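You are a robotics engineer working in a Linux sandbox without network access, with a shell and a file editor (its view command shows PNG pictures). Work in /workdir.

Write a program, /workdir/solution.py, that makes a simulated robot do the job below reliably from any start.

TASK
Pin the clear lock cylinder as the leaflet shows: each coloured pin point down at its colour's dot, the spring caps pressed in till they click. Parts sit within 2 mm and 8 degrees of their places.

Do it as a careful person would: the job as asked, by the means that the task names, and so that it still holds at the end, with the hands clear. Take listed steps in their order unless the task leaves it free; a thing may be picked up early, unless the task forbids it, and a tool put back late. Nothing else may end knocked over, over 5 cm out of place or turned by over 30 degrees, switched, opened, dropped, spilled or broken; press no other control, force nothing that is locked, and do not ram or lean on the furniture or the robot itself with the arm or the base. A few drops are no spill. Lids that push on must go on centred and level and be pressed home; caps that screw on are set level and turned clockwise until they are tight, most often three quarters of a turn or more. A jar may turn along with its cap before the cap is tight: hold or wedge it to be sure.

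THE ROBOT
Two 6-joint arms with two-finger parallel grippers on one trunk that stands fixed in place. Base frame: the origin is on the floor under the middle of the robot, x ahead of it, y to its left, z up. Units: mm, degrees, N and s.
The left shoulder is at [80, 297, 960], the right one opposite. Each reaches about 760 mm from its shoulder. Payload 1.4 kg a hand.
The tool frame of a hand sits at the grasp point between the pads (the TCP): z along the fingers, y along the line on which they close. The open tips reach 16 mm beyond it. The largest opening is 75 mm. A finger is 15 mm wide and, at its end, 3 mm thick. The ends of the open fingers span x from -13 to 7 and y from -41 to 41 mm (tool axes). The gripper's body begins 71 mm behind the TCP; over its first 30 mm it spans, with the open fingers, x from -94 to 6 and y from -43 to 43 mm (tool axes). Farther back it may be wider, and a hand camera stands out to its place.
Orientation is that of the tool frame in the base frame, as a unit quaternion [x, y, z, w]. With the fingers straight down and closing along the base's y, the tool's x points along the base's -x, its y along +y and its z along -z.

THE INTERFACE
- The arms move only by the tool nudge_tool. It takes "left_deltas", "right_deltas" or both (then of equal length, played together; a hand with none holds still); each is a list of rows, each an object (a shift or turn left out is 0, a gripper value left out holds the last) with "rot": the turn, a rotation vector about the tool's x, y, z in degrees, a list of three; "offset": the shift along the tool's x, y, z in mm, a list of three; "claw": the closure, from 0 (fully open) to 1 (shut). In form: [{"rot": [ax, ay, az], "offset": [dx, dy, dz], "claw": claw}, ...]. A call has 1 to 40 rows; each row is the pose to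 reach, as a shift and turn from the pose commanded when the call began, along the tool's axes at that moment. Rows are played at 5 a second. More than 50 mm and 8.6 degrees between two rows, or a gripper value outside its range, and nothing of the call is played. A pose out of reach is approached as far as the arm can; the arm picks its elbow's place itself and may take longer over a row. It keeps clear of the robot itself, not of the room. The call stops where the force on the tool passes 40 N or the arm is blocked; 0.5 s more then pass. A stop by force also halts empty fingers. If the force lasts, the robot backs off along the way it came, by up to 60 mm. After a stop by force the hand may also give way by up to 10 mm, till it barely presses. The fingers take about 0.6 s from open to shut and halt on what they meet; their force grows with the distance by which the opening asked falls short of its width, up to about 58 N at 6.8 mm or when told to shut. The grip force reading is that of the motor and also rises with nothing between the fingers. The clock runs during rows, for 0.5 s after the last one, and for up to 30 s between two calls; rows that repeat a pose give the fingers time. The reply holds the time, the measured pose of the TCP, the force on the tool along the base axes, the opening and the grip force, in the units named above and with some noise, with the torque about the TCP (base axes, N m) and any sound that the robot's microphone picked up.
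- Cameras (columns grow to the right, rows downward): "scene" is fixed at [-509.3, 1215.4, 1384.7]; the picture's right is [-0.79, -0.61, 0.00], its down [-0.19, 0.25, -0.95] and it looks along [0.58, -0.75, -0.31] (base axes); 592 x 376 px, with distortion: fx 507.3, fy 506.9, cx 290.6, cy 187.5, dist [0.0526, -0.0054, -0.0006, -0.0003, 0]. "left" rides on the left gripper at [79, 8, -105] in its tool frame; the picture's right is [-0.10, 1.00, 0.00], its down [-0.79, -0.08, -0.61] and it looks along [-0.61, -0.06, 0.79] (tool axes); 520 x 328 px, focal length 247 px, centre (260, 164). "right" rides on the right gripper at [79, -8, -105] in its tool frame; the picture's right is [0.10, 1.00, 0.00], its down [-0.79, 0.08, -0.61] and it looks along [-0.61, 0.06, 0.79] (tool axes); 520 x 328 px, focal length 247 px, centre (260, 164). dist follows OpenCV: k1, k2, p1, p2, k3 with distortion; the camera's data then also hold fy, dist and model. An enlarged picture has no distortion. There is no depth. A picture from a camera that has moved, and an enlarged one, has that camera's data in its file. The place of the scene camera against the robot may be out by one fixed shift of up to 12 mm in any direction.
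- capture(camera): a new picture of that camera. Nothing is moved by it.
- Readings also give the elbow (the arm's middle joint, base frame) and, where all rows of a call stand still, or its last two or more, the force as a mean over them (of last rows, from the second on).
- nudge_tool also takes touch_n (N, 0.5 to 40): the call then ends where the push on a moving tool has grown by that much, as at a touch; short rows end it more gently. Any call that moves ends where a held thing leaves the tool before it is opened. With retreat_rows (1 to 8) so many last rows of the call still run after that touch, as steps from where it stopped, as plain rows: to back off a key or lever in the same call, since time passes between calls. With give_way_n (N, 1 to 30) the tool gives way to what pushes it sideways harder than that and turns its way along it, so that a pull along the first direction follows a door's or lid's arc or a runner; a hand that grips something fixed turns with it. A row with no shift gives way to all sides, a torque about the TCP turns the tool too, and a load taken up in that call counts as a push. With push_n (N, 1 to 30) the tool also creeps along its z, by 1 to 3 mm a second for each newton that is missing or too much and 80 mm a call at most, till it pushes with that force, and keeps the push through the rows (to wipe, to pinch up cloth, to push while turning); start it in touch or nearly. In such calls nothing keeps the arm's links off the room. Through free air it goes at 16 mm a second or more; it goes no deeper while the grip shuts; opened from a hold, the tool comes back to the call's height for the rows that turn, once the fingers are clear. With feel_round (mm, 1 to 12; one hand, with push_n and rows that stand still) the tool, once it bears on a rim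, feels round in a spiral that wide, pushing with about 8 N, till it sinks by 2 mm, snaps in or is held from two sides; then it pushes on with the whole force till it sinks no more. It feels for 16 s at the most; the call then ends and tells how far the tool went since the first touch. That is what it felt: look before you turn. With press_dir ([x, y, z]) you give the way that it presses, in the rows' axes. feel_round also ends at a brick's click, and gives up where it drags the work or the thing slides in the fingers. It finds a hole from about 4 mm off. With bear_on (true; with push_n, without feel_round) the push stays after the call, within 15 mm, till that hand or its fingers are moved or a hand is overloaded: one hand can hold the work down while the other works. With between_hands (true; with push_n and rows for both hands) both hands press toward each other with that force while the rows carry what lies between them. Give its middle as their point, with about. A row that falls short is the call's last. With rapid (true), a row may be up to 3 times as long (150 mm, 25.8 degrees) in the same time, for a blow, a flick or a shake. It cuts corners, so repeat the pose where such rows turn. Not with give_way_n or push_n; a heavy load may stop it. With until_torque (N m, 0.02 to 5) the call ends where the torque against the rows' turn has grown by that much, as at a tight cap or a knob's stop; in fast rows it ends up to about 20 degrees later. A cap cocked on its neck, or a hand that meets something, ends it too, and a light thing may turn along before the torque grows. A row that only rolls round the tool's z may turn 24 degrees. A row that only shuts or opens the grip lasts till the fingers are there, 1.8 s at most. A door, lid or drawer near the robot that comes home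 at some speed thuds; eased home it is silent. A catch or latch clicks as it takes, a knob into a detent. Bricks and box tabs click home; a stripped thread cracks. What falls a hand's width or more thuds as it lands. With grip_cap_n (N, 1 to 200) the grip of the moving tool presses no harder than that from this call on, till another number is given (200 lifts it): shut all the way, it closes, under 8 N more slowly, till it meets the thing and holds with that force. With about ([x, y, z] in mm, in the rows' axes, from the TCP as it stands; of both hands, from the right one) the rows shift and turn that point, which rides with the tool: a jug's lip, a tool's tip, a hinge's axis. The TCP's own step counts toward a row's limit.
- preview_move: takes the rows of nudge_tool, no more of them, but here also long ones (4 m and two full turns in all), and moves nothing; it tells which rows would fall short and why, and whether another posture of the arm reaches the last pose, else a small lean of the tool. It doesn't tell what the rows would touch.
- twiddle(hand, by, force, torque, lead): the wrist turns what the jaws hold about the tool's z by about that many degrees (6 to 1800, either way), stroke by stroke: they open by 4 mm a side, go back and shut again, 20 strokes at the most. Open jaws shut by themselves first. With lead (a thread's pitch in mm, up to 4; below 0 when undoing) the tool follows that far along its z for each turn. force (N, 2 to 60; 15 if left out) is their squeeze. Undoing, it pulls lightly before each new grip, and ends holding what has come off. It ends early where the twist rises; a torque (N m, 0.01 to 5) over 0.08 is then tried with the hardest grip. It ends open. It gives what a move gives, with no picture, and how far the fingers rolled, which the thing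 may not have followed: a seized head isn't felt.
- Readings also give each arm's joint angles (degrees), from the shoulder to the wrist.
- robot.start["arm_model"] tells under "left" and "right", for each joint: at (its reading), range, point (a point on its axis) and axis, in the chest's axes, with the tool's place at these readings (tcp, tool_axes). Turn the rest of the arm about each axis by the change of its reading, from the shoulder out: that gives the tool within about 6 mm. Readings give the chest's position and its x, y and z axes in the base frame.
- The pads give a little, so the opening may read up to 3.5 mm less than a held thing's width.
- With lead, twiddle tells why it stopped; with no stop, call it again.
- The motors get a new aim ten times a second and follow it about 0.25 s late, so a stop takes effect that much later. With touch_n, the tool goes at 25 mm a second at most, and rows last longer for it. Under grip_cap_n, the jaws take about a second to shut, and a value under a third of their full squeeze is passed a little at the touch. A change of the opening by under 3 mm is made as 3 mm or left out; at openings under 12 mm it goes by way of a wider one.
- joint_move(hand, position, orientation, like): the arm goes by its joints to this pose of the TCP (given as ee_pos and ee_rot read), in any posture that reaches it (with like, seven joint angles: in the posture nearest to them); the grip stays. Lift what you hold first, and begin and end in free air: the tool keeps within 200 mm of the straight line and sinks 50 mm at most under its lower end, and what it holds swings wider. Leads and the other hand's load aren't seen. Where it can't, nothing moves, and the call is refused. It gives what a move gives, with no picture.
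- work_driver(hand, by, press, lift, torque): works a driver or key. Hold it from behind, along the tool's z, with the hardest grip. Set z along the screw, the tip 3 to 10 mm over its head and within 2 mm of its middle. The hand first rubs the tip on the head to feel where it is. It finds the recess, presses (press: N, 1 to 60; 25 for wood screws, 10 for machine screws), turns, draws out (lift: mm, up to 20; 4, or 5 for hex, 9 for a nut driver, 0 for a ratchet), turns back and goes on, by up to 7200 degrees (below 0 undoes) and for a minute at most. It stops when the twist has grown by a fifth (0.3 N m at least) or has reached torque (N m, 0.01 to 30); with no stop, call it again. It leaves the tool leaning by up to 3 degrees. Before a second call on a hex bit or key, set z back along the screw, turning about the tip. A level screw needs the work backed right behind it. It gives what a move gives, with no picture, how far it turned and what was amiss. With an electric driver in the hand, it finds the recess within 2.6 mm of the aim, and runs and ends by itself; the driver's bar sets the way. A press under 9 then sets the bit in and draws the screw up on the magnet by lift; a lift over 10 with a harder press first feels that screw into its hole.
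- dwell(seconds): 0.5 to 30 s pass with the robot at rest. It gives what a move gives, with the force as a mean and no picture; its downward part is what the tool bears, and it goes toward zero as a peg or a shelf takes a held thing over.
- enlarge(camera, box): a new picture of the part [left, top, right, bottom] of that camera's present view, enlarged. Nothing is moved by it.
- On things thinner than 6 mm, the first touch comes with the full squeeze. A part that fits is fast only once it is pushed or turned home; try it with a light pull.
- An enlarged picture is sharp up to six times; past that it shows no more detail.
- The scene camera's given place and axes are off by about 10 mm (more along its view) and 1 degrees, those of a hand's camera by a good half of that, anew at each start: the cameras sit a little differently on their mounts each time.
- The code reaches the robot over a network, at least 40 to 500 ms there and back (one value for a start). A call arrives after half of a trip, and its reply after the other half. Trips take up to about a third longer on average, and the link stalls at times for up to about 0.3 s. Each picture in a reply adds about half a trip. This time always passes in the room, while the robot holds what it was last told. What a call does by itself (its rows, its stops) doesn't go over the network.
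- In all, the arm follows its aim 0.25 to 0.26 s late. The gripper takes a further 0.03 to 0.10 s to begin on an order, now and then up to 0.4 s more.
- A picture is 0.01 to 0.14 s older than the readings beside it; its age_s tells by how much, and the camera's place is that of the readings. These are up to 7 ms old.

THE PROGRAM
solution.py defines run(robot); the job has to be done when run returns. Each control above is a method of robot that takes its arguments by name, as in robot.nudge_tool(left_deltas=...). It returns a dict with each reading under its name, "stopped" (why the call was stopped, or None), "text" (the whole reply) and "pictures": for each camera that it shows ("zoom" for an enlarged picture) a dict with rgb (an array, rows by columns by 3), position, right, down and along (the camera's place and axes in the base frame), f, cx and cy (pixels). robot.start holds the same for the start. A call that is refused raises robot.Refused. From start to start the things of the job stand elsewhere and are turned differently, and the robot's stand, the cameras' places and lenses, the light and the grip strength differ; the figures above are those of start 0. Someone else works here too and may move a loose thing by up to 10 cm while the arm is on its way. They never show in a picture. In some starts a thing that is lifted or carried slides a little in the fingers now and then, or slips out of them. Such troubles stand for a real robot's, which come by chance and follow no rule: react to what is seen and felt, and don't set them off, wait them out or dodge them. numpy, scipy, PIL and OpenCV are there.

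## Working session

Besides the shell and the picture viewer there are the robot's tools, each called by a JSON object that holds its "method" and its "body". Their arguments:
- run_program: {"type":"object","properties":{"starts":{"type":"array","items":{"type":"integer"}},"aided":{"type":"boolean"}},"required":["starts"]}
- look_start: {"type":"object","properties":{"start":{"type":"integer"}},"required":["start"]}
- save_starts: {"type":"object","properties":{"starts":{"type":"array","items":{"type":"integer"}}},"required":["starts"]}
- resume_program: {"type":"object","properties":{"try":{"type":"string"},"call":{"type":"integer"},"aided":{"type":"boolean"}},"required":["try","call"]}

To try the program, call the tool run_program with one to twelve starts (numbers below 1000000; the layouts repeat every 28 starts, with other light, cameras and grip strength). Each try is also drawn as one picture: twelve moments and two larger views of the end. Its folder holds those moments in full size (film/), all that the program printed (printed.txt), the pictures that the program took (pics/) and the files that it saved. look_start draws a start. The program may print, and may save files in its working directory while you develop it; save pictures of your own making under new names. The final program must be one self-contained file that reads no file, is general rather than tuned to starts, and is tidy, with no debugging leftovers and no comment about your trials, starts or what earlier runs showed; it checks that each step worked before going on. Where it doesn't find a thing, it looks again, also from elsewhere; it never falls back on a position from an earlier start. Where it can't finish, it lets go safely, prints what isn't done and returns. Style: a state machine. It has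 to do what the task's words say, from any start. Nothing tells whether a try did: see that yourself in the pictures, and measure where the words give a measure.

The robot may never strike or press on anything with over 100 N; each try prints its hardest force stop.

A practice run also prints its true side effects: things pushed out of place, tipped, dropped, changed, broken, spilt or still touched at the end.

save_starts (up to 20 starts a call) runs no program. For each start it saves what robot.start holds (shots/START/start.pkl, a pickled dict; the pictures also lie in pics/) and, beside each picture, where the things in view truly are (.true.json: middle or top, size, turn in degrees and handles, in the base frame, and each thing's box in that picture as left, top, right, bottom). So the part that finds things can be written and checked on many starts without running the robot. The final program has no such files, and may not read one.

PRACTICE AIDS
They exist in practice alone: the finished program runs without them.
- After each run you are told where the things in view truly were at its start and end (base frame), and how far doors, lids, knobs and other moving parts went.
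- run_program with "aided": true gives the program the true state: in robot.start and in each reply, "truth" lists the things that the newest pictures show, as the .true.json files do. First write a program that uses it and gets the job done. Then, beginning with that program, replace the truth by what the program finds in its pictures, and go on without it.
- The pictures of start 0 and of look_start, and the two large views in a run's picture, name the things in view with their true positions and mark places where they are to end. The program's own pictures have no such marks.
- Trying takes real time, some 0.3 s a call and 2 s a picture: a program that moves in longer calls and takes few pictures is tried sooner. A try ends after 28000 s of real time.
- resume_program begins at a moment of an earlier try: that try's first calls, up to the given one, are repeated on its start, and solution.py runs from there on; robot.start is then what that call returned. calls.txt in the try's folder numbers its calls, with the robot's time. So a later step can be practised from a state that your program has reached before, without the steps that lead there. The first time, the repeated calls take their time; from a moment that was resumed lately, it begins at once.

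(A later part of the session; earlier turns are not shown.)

View /workdir/my/a.png

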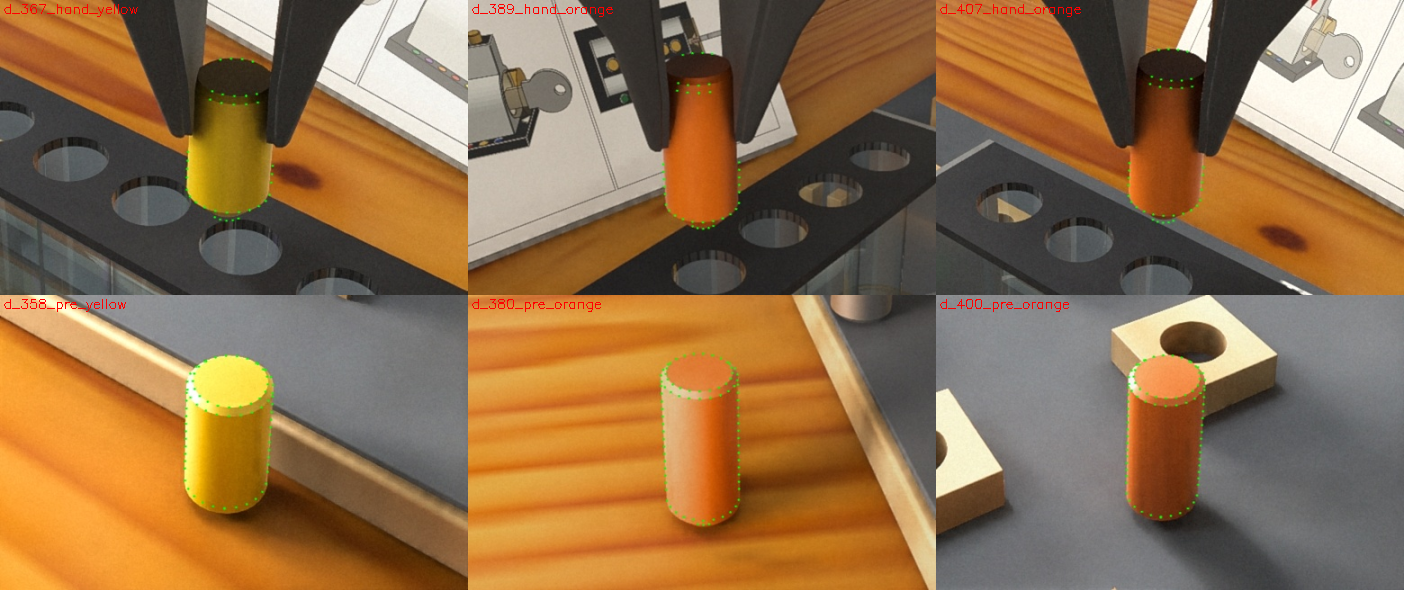

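```bash
cd /workdir && wc -l src/*.py && cat src/a_base.py src/b_edges.py
```

```text
   202 src/a_base.py
   356 src/b_edges.py
   106 src/c_room.py
   392 src/d_arm.py
   129 src/dev.py
   191 src/e_parts.py
   372 src/f_find.py
   277 src/g_plan.py
   501 src/h_job.py
    31 src/kin0.py
    40 src/x0.py
    82 src/x1.py
  2679 total
"""Pins the clear teaching lock cylinder: core, key, key pins, driver pins, spring caps.

All places are in the kit's frame: the origin lies on the bench under the middle of the
board, x points away from the robot, y to its left, z up (mm, degrees). Each hand finds
itself in that frame by fitting the kit's fixed edges to its camera's pictures.
"""
import collections
import copy
import functools
import itertools

import cv2
import numpy as np
from scipy.linalg import block_diag
from scipy.spatial.transform import Rotation

# ---------------------------------------------------------------- the kit

MAT_Z = 11
BOARD = (-160, 140, -300, 340)
BENCH_FRONT, BENCH_HEIGHT = -210, 740
HOLDERS = [(x, y) for x in (-118, -60, 25, 83) for y in (185, 240, 295)]
HOLDER_Z = 19
RACK = [(-122, 118 - 42 * k) for k in range(6)]
RACK_Z = 38
LOCK_X, LOCK_FRONT, LOCK_BACK, LOCK_TOP = -5, -24.1, 104.1, 130.1
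LOCK_MIDDLE = np.array([LOCK_X, 40, 0])
BORE_Z, BORE_R = 59, 25.1
CHAMBERS = [85 - 18 * k for k in range(6)]
DOT_X, DOT_Z = -47, 23.1
CRADLE_X, KEY_X = -105, 82
PIN_LENGTH = dict(red=19, yellow=22, green=25, orange=28, blue=31, purple=34)


def block(x, y, half_x, half_y, top, foot=0):
    return (x - half_x, y - half_y, foot, x + half_x, y + half_y, top)


HOLDER_BLOCKS = [block(x, y, 12, 12, HOLDER_Z) for x, y in HOLDERS]
RACK_BLOCK = block(-122, 13, 12, 117, RACK_Z)
POSTS = ([block(CRADLE_X + s * 28.7, y, 3.1, 5, 39) for s in (-1, 1) for y in (-242, -145)]
         + [block(KEY_X + s * 6.3, y, 3, 4, 40) for s in (-1, 1) for y in (-214, -110)])
PLINTH = block(LOCK_X, 40, 49.8, 79.7, 22.3)
TOWER = block(LOCK_X, 40, 13.1, 64.1, LOCK_TOP)

# ---------------------------------------------------------------- geometry

EX, EY, EZ = np.eye(3)
inv = np.linalg.inv


def norm(v):
    return np.linalg.norm(v, axis=-1)


def unit(v):
    v = np.asarray(v, float)
    return v / np.maximum(norm(v)[..., None], 1e-9)


def turn(vector):
    return cv2.Rodrigues(np.radians(np.asarray(vector, float)))[0]


def turn_of(matrix):
    return np.degrees(Rotation.from_matrix(matrix[:3, :3]).as_rotvec())


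def pose(rotation=np.eye(3), at=(0, 0, 0)):
    frame = np.eye(4)
    frame[:3, :3], frame[:3, 3] = rotation, at
    return frame


def twist(six):
    return pose(turn(six[3:]), six[:3])


def shifted(frame, by):
    return pose(at=by) @ frame


def apply(frame, points):
    return np.asarray(points) @ frame[:3, :3].T + frame[:3, 3]


def swing(a, b):
    """The least rotation that takes direction a to direction b."""
    axis = np.cross(a, b)
    return turn(unit(axis) * np.degrees(np.arctan2(norm(axis), np.dot(a, b))))


def angle(a, b):
    return np.degrees(np.arccos(np.clip(np.dot(unit(a), unit(b)), -1, 1)))


def heading(v):
    return np.degrees(np.arctan2(v[1], v[0]))


def between(a, b, share):
    return pose(turn(share * turn_of(b[:3, :3] @ a[:3, :3].T)) @ a[:3, :3],
                a[:3, 3] + share * (b[:3, 3] - a[:3, 3]))


def attitude(azimuth, tilt=0, lean=0):
    """Tool axes: the camera faces the azimuth, the fingers tilt toward it and lean to its left."""
    return (turn([0, 0, azimuth]) @ turn([lean, 0, 0]) @ np.diag([-1., 1, -1])
            @ turn([0, -tilt, 0]))


def ground(points):
    """The height of board or bench under each point."""
    flat = np.asarray(points)[..., :2]
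    return MAT_Z * ((flat > BOARD[::2]) & (flat < BOARD[1::2])).all(-1)


class Lock:
    """The housing stands loose on the mat. Its frame is the kit's, moved as far as it has slid."""

    frame = pose()

    @classmethod
    def slid(cls, x, y, yaw):
        middle = pose(at=LOCK_MIDDLE)
        return cls.frame @ middle @ twist([x, y, 0, 0, 0, yaw]) @ inv(middle)

    @classmethod
    def to_kit(cls, points):
        return apply(cls.frame, points)

    @classmethod
    def from_kit(cls, points):
        return apply(inv(cls.frame), points)


# ---------------------------------------------------------------- arm kinematics

JOINT_LOW = np.array([-140, -85, 21, -85, -84, -114.])
JOINT_HIGH = np.array([140, 114, 170, 85, 84, 114.])
JOINT_AXIS = (2, 1, 1, 1, 2, 0)
JOINT_ZERO = (0, 0, 90, 0, 0, 0)
LINKS = ((0, 0, 0), (20, 0, 0), (0, 0, 264), (245, 0, 60), (74, 0, 0), (0, 0, 0))
FLANGE = pose(turn([0, 90, 0]), (166.3, 0, -44))
LINK_MASS = np.array([0, 1.47, .98, .47, .4, .7])
LINK_MIDDLE = ((0, 0, 0), (0, 0, 130), (120, 0, 55), (60, 0, 50), (35, 0, 0), (80, 0, 0))


def link_frames(q):
    frame, frames = np.eye(4), []
    for value, axis, zero, link in zip(q, JOINT_AXIS, JOINT_ZERO, LINKS):
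        frame = frame @ pose(turn(np.eye(3)[axis] * (value - zero)), link)
        frames.append(frame)
    return np.array(frames)


def forward(q):
    """The tool's pose, seen from the first joint's axis at shoulder height."""
    return link_frames(q)[-1] @ FLANGE


def inverse(tool):
    """Joint angles for one tool pose or a stack of them; NaN where out of reach."""
    flange = tool @ inv(FLANGE)
    wrist, axes = flange[..., :3, 3], flange[..., :3, :3]
    first = np.arctan2(wrist[..., 1], wrist[..., 0])
    cos, sin = np.cos(first)[..., None], np.sin(first)[..., None]
    out = cos * axes[..., 0, :] + sin * axes[..., 1, :]
    side = cos * axes[..., 1, :] - sin * axes[..., 0, :]
    pitch = np.arctan2(-axes[..., 2, 0], out[..., 0])
    reach = norm(wrist[..., :2]) - LINKS[1][0] - LINKS[4][0] * np.cos(pitch)
    rise = wrist[..., 2] + LINKS[4][0] * np.sin(pitch)
    upper, fore = norm(LINKS[2]), norm(LINKS[3])
    with np.errstate(invalid='ignore'):
        bend = np.arccos((reach**2 + rise**2 - upper**2 - fore**2) / (2 * upper * fore))
    second = np.arctan2(reach, rise) - np.arctan2(fore * np.sin(bend), upper + fore * np.cos(bend))
    third = bend + np.arctan2(LINKS[3][2], LINKS[3][0])
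    return np.degrees(np.stack([first, second, third, pitch - second - third + np.pi / 2,
                                np.arcsin(np.clip(side[..., 0], -1, 1)),
                                np.arctan2(-side[..., 2], side[..., 1])], -1))


def joint_room(q):
    """Degrees left to the nearest joint limit; negative where the pose can't be had."""
    return np.nan_to_num(np.minimum(q - JOINT_LOW, JOINT_HIGH - q), nan=-99).min(-1)


def gravity_torque(q):
    frames = link_frames(q)
    middles = np.einsum('nij,nj->ni', frames[:, :3, :3], LINK_MIDDLE) + frames[:, :3, 3]
    levers = np.einsum('ik,ikj->ij', np.triu(LINK_MASS), middles - frames[:, None, :3, 3])
    return (np.cross(levers, -9.81e-3 * EZ) * frames[np.arange(6), :3, JOINT_AXIS]).sum(1)


def jacobian(q, point=(0, 0, 0)):
    """Shift of a tool point and turn of the tool for one degree of each joint."""
    frames = link_frames(q)
    axes = frames[np.arange(6), :3, JOINT_AXIS]
    levers = apply(frames[-1] @ FLANGE, point) - frames[:, :3, 3]
    return np.vstack([np.radians(np.cross(axes, levers)).T, axes.T])


# ---------------------------------------------------------------- pictures and edge fitting


class View:
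    """One picture, with the camera's pose and the pixels that the hand hides."""

    def __init__(self, picture, camera=None, hidden=()):
        self.rgb = picture['rgb']
        self.f = picture['f']
        self.centre = np.array([picture['cx'], picture['cy']]) - .5
        self.size = np.array(self.rgb.shape[1::-1])
        self.camera = camera
        self.free = np.ones(self.rgb.shape[:2], np.uint8)
        self.hide(hidden)

    def hide(self, bodies):
        for body in bodies:
            hull = cv2.convexHull(np.clip(self.pixels(body), -2e4, 2e4).astype(np.int32))
            cv2.fillConvexPoly(self.free, hull, 0)

    @property
    def eye(self):
        return self.camera[:3, 3]

    def smooth(self):
        return cv2.GaussianBlur(self.rgb.astype(np.float32), (0, 0), .8)

    def pixels(self, local):
        return local[..., :2] / np.maximum(local[..., 2:], 1) * self.f + self.centre

    def project(self, points):
        return self.pixels((np.asarray(points) - self.eye) @ self.camera[:3, :3])

    def ray(self, pixel):
        flat = (np.asarray(pixel, float) - self.centre) / self.f
        return unit(np.concatenate([flat, np.ones_like(flat[..., :1])], -1) @ self.camera[:3, :3].T)

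    def at_height(self, pixel, z):
        ray = self.ray(pixel)
        return self.eye + ray * ((z - self.eye[2]) / np.minimum(ray[..., 2], -1e-3))[..., None]

    def scale(self, point):
        """Pixels to the millimetre at a point."""
        return self.f / np.maximum((np.asarray(point) - self.eye) @ self.camera[:3, 2], 1)

    def shows(self, pixel, margin=3):
        inside = ((pixel > margin) & (pixel < self.size - 1 - margin)).all(-1)
        index = np.clip(pixel, 0, self.size - 1).astype(int)
        return inside & (self.free[index[..., 1], index[..., 0]] > 0)


def joined(upper, lower):
    """Two pictures put together with their exposures matched, rows and columns swapped."""
    gain = np.sqrt(np.median((upper[-2:] + 1.) / (lower[:2] + 1.)))
    whole = np.clip(np.vstack([upper / gain, lower * gain]), 0, 255).astype(np.uint8)
    return np.ascontiguousarray(whole.swapaxes(0, 1))


def sample(image, pixels):
    pixels = np.asarray(pixels, np.float32)
    flat = pixels.reshape(-1, 2)
    padded = np.resize(flat, (len(flat) // 512 + 1, 512, 2))
    values = cv2.remap(image, padded, None, cv2.INTER_LINEAR, borderMode=cv2.BORDER_REPLICATE)
    values = values.reshape(-1, *image.shape[2:])[:len(flat)]
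    return values.reshape(*pixels.shape[:-1], *image.shape[2:])


def behind(points, eye, boxes):
    """Which points a box (low corner, high corner) hides from the eye."""
    boxes = np.asarray(boxes, float)
    way = (eye - points)[:, None] + 1e-9
    a = (boxes[:, :3] + .3 - points[:, None]) / way
    b = (boxes[:, 3:] - .3 - points[:, None]) / way
    near, far = np.minimum(a, b).max(2), np.maximum(a, b).min(2)
    return ((near < far) & (far > 0) & (near < 1)).any(1)


def behind_rods(points, eye, rods):
    """Which points a rod (middle, axis, half length, radius) hides from the eye."""
    if not len(rods):
        return np.zeros(len(points), bool)
    middle, axis, half, radius = map(np.array, zip(*rods))
    start, way = eye - middle, points - eye
    level, climb = (start * axis).sum(1), way @ axis.T + 1e-9
    a = (way**2).sum(1)[:, None] - climb**2
    b = way @ start.T - climb * level
    root = np.sqrt(np.maximum(b**2 - a * ((start**2).sum(1) - level**2 - radius**2), 0))
    ends = (-half - level) / climb, (half - level) / climb
    near = np.maximum((-b - root) / a, np.minimum(*ends))
    far = np.minimum((root - b) / a, np.maximum(*ends))
    return ((near < far) & (far > 0) & (near < 1)).any(1)


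class Edges:
    """Points on a model's edges: place, tangent, brighter side and the two faces' normals."""

    def __init__(self):
        self.rows = np.zeros((0, 5, 3))

    def add(self, points, tangents, faces, bright=(0, 0, 0)):
        new = np.stack(np.broadcast_arrays(points, unit(tangents), bright, faces[0], faces[-1]), 1)
        self.rows = np.concatenate([self.rows, new])

    def line(self, a, b, count, faces, bright=(0, 0, 0)):
        points = np.linspace(a, b, count + 2)[1:-1]
        self.add(points, np.subtract(b, a), faces, bright)

    def circle(self, middle, radius, normal, count, outside=0):
        a = np.arange(count)[:, None] * 2 * np.pi / count
        u = unit(np.cross(normal, (.3, .5, .8)))
        out = np.cos(a) * u + np.sin(a) * np.cross(normal, u)
        self.add(middle + radius * out, np.cross(normal, out), [normal], outside * out)

    def box(self, box, spacing, outside=0, uprights=0):
        x0, y0, _, x1, y1, z = box
        corners, sides = [(x0, y0), (x1, y0), (x1, y1), (x0, y1)], [-EY, EX, EY, -EX]
        for i in range(4):
            a, b = np.array([*corners[i], z]), np.array([*corners[i - 3], z])
            self.line(a, b, max(1, int(norm(a - b) / spacing)), [EZ, sides[i]], outside * sides[i])
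            if uprights:
                self.line([*corners[i], MAT_Z + 5], a, uprights, [sides[i - 1], sides[i]])

    def facing(self, eye):
        toward = eye - self.rows[:, :1]
        return self.rows[((toward * self.rows[:, 3:]).sum(2) > 0).any(1), :3]


def screened(points, eye, boxes=(*HOLDER_BLOCKS, RACK_BLOCK, *POSTS)):
    """Which points the lock or the board's fixtures hide from the eye."""
    housing = PLINTH, TOWER, block(LOCK_X, 40, 28, 63, 76)
    return behind(points, eye, boxes) | behind(Lock.from_kit(points), Lock.from_kit(eye), housing)


def board_edges():
    edges = Edges()
    edges.box((BOARD[0] + 2, BOARD[2] + 2, 0, BOARD[1] - 2, BOARD[3] - 2, MAT_Z), 12, 1)
    for box in HOLDER_BLOCKS:
        edges.box(box, 8, -1)
    for box in [RACK_BLOCK, *POSTS]:
        edges.box(box, 8, -1, 3)
    for x, y in HOLDERS:
        edges.circle((x, y, HOLDER_Z), 6.3, EZ, 10, 1)
    for x, y in RACK:
        edges.circle((x, y, RACK_Z), 6.2, EZ, 8, 1)
    return edges


def lock_edges():
    edges = Edges()
    edges.box(PLINTH, 12)
    edges.box(TOWER, 6)
    for y in CHAMBERS:
        edges.circle((DOT_X, y, DOT_Z), 5, EZ, 12, -1)
        edges.circle((LOCK_X, y, LOCK_TOP), 6.45, EZ, 12)
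    arc = np.radians(np.arange(5, 65, 9))[:, None]
    for x, side in ((TOWER[0], -EX), (TOWER[3], EX)):
        edges.line((x, LOCK_FRONT, LOCK_TOP - 2), (x, LOCK_BACK, LOCK_TOP - 2), 20, [side])
        out = np.cos(arc) * side + np.sin(arc) * EZ
        for y, end in ((LOCK_FRONT, -EY), (LOCK_BACK, EY)):
            foot, top = np.array([x, y, 92]), np.array([x, y, LOCK_TOP])
            edges.line(foot, top, 7, [end, side])
            edges.line(foot - 1.6 * end, top - 1.6 * end, 7, [-end, side])
            edges.add((LOCK_X, y, BORE_Z) + 34 * out, np.cross(EY, out), [end, out])
            edges.line((LOCK_X, y, 23) + 34 * side, (LOCK_X, y, BORE_Z) + 34 * side, 6, [end])
    for y, end in ((LOCK_FRONT, -EY), (LOCK_BACK, EY)):
        edges.circle((LOCK_X, y, BORE_Z), BORE_R, end, 24)
    return edges


BOARD_EDGES, LOCK_EDGES = board_edges(), lock_edges()


class Trace:
    """A rigid model's edges in one view. place(x) takes them into the camera's frame."""

    STEP = .5

    def __init__(self, view, image, rows, place, x):
        self.view, self.place = view, place
        frame = place(x)
        at = view.pixels(apply(frame, rows[:, 0]))
        seen = view.shows(at)
        rows, self.at = rows[seen], at[seen]
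        self.points = rows[:, 0]
        along = unit(view.pixels(apply(frame, rows[:, 0] + .1 * rows[:, 1])) - self.at)
        self.across, self.along = along[:, ::-1] * (1, -1), along
        bright = view.pixels(apply(frame, rows[:, 0] + .1 * rows[:, 2])) - self.at
        self.sign = np.sign((bright * self.across).sum(1)) * rows[:, 2].any(1)
        self.slopes = np.stack([self.offsets(x + .01 * e) / .01 for e in np.eye(len(x))], 1)
        self.image = image

    def offsets(self, x):
        moved = self.view.pixels(apply(self.place(x), self.points))
        return ((moved - self.at) * self.across).sum(1)

    def contrast(self, reach):
        """Edge strength across each point, from -reach to reach pixels."""
        steps = np.arange(-reach - self.STEP, reach + 1.1 * self.STEP, self.STEP)
        line = self.at[:, None] + self.across[:, None] * steps[:, None]
        values = sum(sample(self.image, line + k * self.along[:, None]) for k in (-1.2, 0, 1.2)) / 3
        strength = norm(values[:, 2:] - values[:, :-2])
        rising = values[:, 2:].max(2) - values[:, :-2].max(2)
        return strength * np.where(rising * self.sign[:, None] < 0, .1, 1)


def best_guess(contrast, slopes, spread, reach, draws=500):
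    """Searches the prior for the step that lays most points on edges."""
    rng = np.random.default_rng(0)
    ridge = np.maximum(contrast - .7 * cv2.blur(contrast, (17, 1)), 0)
    reward = (ridge / (ridge + 5)).astype(np.float32)
    pick = rng.permutation(len(slopes))[:260]
    reward, slopes = reward[pick], slopes[pick]
    root, rows = np.linalg.cholesky(spread), np.arange(len(pick))
    best = np.zeros((1, len(spread)))
    for width in (1, .5, .25, .12):
        tries = best[rng.integers(len(best), size=draws)]
        tries = np.vstack([best, tries + width * rng.normal(size=tries.shape)])
        blurred = cv2.GaussianBlur(reward, (0, 1), max(1, width * reach * .3), sigmaY=.1)
        index = np.rint((tries @ root.T @ slopes.T + reach) / Trace.STEP).astype(int)
        within = (index >= 0) & (index < reward.shape[1])
        score = (blurred[rows, np.clip(index, 0, reward.shape[1] - 1)] * within).mean(1)
        best = tries[np.argsort(.002 * (tries**2).sum(1) - score)[:12]]
    return root @ best[0]


def nearest_edges(contrast, reach):
    """For each point the offset of its edge and how much that edge counts."""
    steps = np.arange(contrast.shape[1]) * Trace.STEP - reach
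    left, middle, right = contrast[:, :-2], contrast[:, 1:-1], contrast[:, 2:]
    merit = np.sqrt(middle) * (middle >= left) * (middle > right) * np.exp(-(steps[1:-1] / reach)**2)
    rows, peak = np.arange(len(contrast)), merit.argmax(1)
    a, b, c = left[rows, peak], middle[rows, peak], right[rows, peak]
    fine = np.clip(.5 * (a - c) / np.minimum(a - 2 * b + c, -1e-6), -1, 1)
    return steps[peak + 1] + Trace.STEP * fine, np.clip((b - 3) / 10, 0, 1) * (merit.max(1) > 0)


def fit_edges(views, outline, place, spread, search=True, slack=.7):
    """Fits a model to edges in the views.

    x is the model's unknown step, with prior covariance spread; place(x, view) is the model's
    pose in the view's camera and outline(eye, x, view) its edges as seen from there.
    Returns x, the information that the pictures gave, and the share of points on edges.
    """
    x, images = np.zeros(len(spread)), [view.smooth() for view in views]

    def trace():
        traces = [Trace(view, image, outline(inv(place(x, view))[:3, 3], x, view),
                        lambda step, view=view: place(step, view), x)
                  for view, image in zip(views, images)]
        return traces, np.concatenate([t.slopes for t in traces])

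    traces, slopes = trace()
    if len(slopes) < 12:
        return x, np.zeros_like(spread), 0.
    doubt = np.percentile(np.sqrt((slopes @ spread * slopes).sum(1)), 80)
    if search and doubt > .8:
        reach = int(np.clip(3 * doubt, 3, 30))
        x = best_guess(np.concatenate([t.contrast(reach) for t in traces]), slopes, spread, reach)
    for reach in (4, 3, 2, 2):
        traces, slopes = trace()
        if len(slopes) < 12:
            return x, np.zeros_like(spread), 0.
        miss, trust = nearest_edges(np.concatenate([t.contrast(reach) for t in traces]), reach)
        step = np.zeros_like(x)
        for _ in range(3):
            left = miss - slopes @ step
            weight = trust / (1 + (left / (.5 * reach * slack))**2)**2 / slack**2
            information = slopes.T @ (slopes * weight[:, None])
            step = np.linalg.solve(information + inv(spread),
                                   slopes.T @ (weight * miss) - inv(spread) @ x)
        x = x + step
    return x, information, float(np.mean(np.sqrt(trust) * (np.abs(left) < 1.2 * slack)))


def fit_camera(views, camera, spread, rods=(), slip=.3):
    """Corrects a camera's pose by those edges of board and lock that the rods don't hide.

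    The lock may have slid by about slip mm. Returns what fit_edges does, and the lock's frame.
    """
    of_lock = [copy.copy(view) for view in views]

    def model(x, view):
        return Lock.slid(*x[6:]) if view in of_lock else pose()

    def place(x, view):
        return inv(camera @ twist(x[:6])) @ model(x, view)

    def outline(eye, x, view):
        rows = (LOCK_EDGES if view in of_lock else BOARD_EDGES).facing(eye)
        rows = rows[view.shows(view.pixels(apply(place(x, view), rows[:, 0])))]
        points, eye = apply(model(x, view), rows[:, 0]), apply(model(x, view), eye)
        return rows[~screened(points, eye) & ~behind_rods(points, eye, rods)]

    sliding = np.diag([slip, slip, slip / 2])**2
    x, both, share = fit_edges(views + of_lock, outline, place, block_diag(spread, sliding))
    information = both[:6, :6] - both[:6, 6:] @ np.linalg.solve(both[6:, 6:] + inv(sliding), both[6:, :6])
    return x[:6], information, share, Lock.slid(*x[6:])


def round_spots(view):
    """Small ellipses in a picture: column, row, long diameter, and whether dark inside."""
    value = cv2.resize(view.smooth().max(2), None, fx=2, fy=2, interpolation=cv2.INTER_CUBIC)
    found = []
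    for level in range(50, 240, 18):
        contours, nesting = cv2.findContours((value > level).astype(np.uint8), cv2.RETR_CCOMP,
                                             cv2.CHAIN_APPROX_NONE)
        for k, contour in enumerate(contours):
            if not 18 < len(contour) < 200:
                continue
            middle, axes, slant = cv2.fitEllipse(contour)
            if not 4 < min(axes) > max(axes) / 4:
                continue
            radii = norm((contour[:, 0] - middle) @ turn([0, 0, slant])[:2, :2] * 2 / axes)
            if np.abs(radii - 1).max() * min(axes) < 2.4:
                found.append((*(np.array(middle) - .5) / 2, max(axes) / 2, nesting[0, k, 3] >= 0))
    found, spots = np.array(found).reshape(-1, 4), []
    while len(found):
        same = norm(found[:, :2] - found[0, :2]) < 2
        if same.sum() > 1:
            spots.append(np.median(found[same], 0))
        found = found[~same]
    return np.array(spots).reshape(-1, 4)


MARKS = np.array([(x, y, HOLDER_Z) for x, y in HOLDERS] + [(x, y, RACK_Z) for x, y in RACK]
                 + [(DOT_X, y, DOT_Z) for y in CHAMBERS], float)
MARK_IS_HOLE = MARKS[:, 0] != DOT_X


def find_kit(view):
    """The camera's pose from the kit's holes and dots, given only its rough height and slope."""
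    spots, guesses = round_spots(view), {}
    alike = (spots[:, 3:] == MARK_IS_HOLE)
    loose = np.diag(1 / np.array([30, 30, 30, 4, 4, 4.])**2)
    for spot, mark in zip(*np.nonzero(alike)):
        start = shifted(view.camera, MARKS[mark] - view.at_height(spots[spot, :2], MARKS[mark, 2]))
        if not 7 < spots[spot, 2] * apply(inv(start), MARKS[mark])[2] / view.f < 18:
            continue
        x = np.zeros(6)
        for reach in (8, 8, 6, 4, 2):
            at, *moved = [view.pixels(apply(inv(start @ twist(x + .01 * e)), MARKS))
                          for e in np.eye(7, 6, -1)]
            i, j = np.nonzero(alike & (norm(spots[:, None, :2] - at) < reach))
            if len(i) < 3:
                break
            slopes = ((np.stack(moved, -1) - at[..., None]) / .01)[j].reshape(-1, 6)
            x = x + np.linalg.solve(slopes.T @ slopes + loose,
                                    slopes.T @ (spots[i, :2] - at[j]).ravel() - loose @ x)
        if len(i) >= 7:
            guesses[tuple(i), tuple(j)] = start @ twist(x)
    best, best_share = None, .45
    for pairs in sorted(guesses, key=lambda pairs: -len(pairs[0]))[:4]:
        x, _, share, _ = fit_camera([view], guesses[pairs], np.diag([2, 2, 2, .4, .4, .4])**2)
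        if share > best_share:
            best, best_share = guesses[pairs] @ twist(x), share
    return best
```

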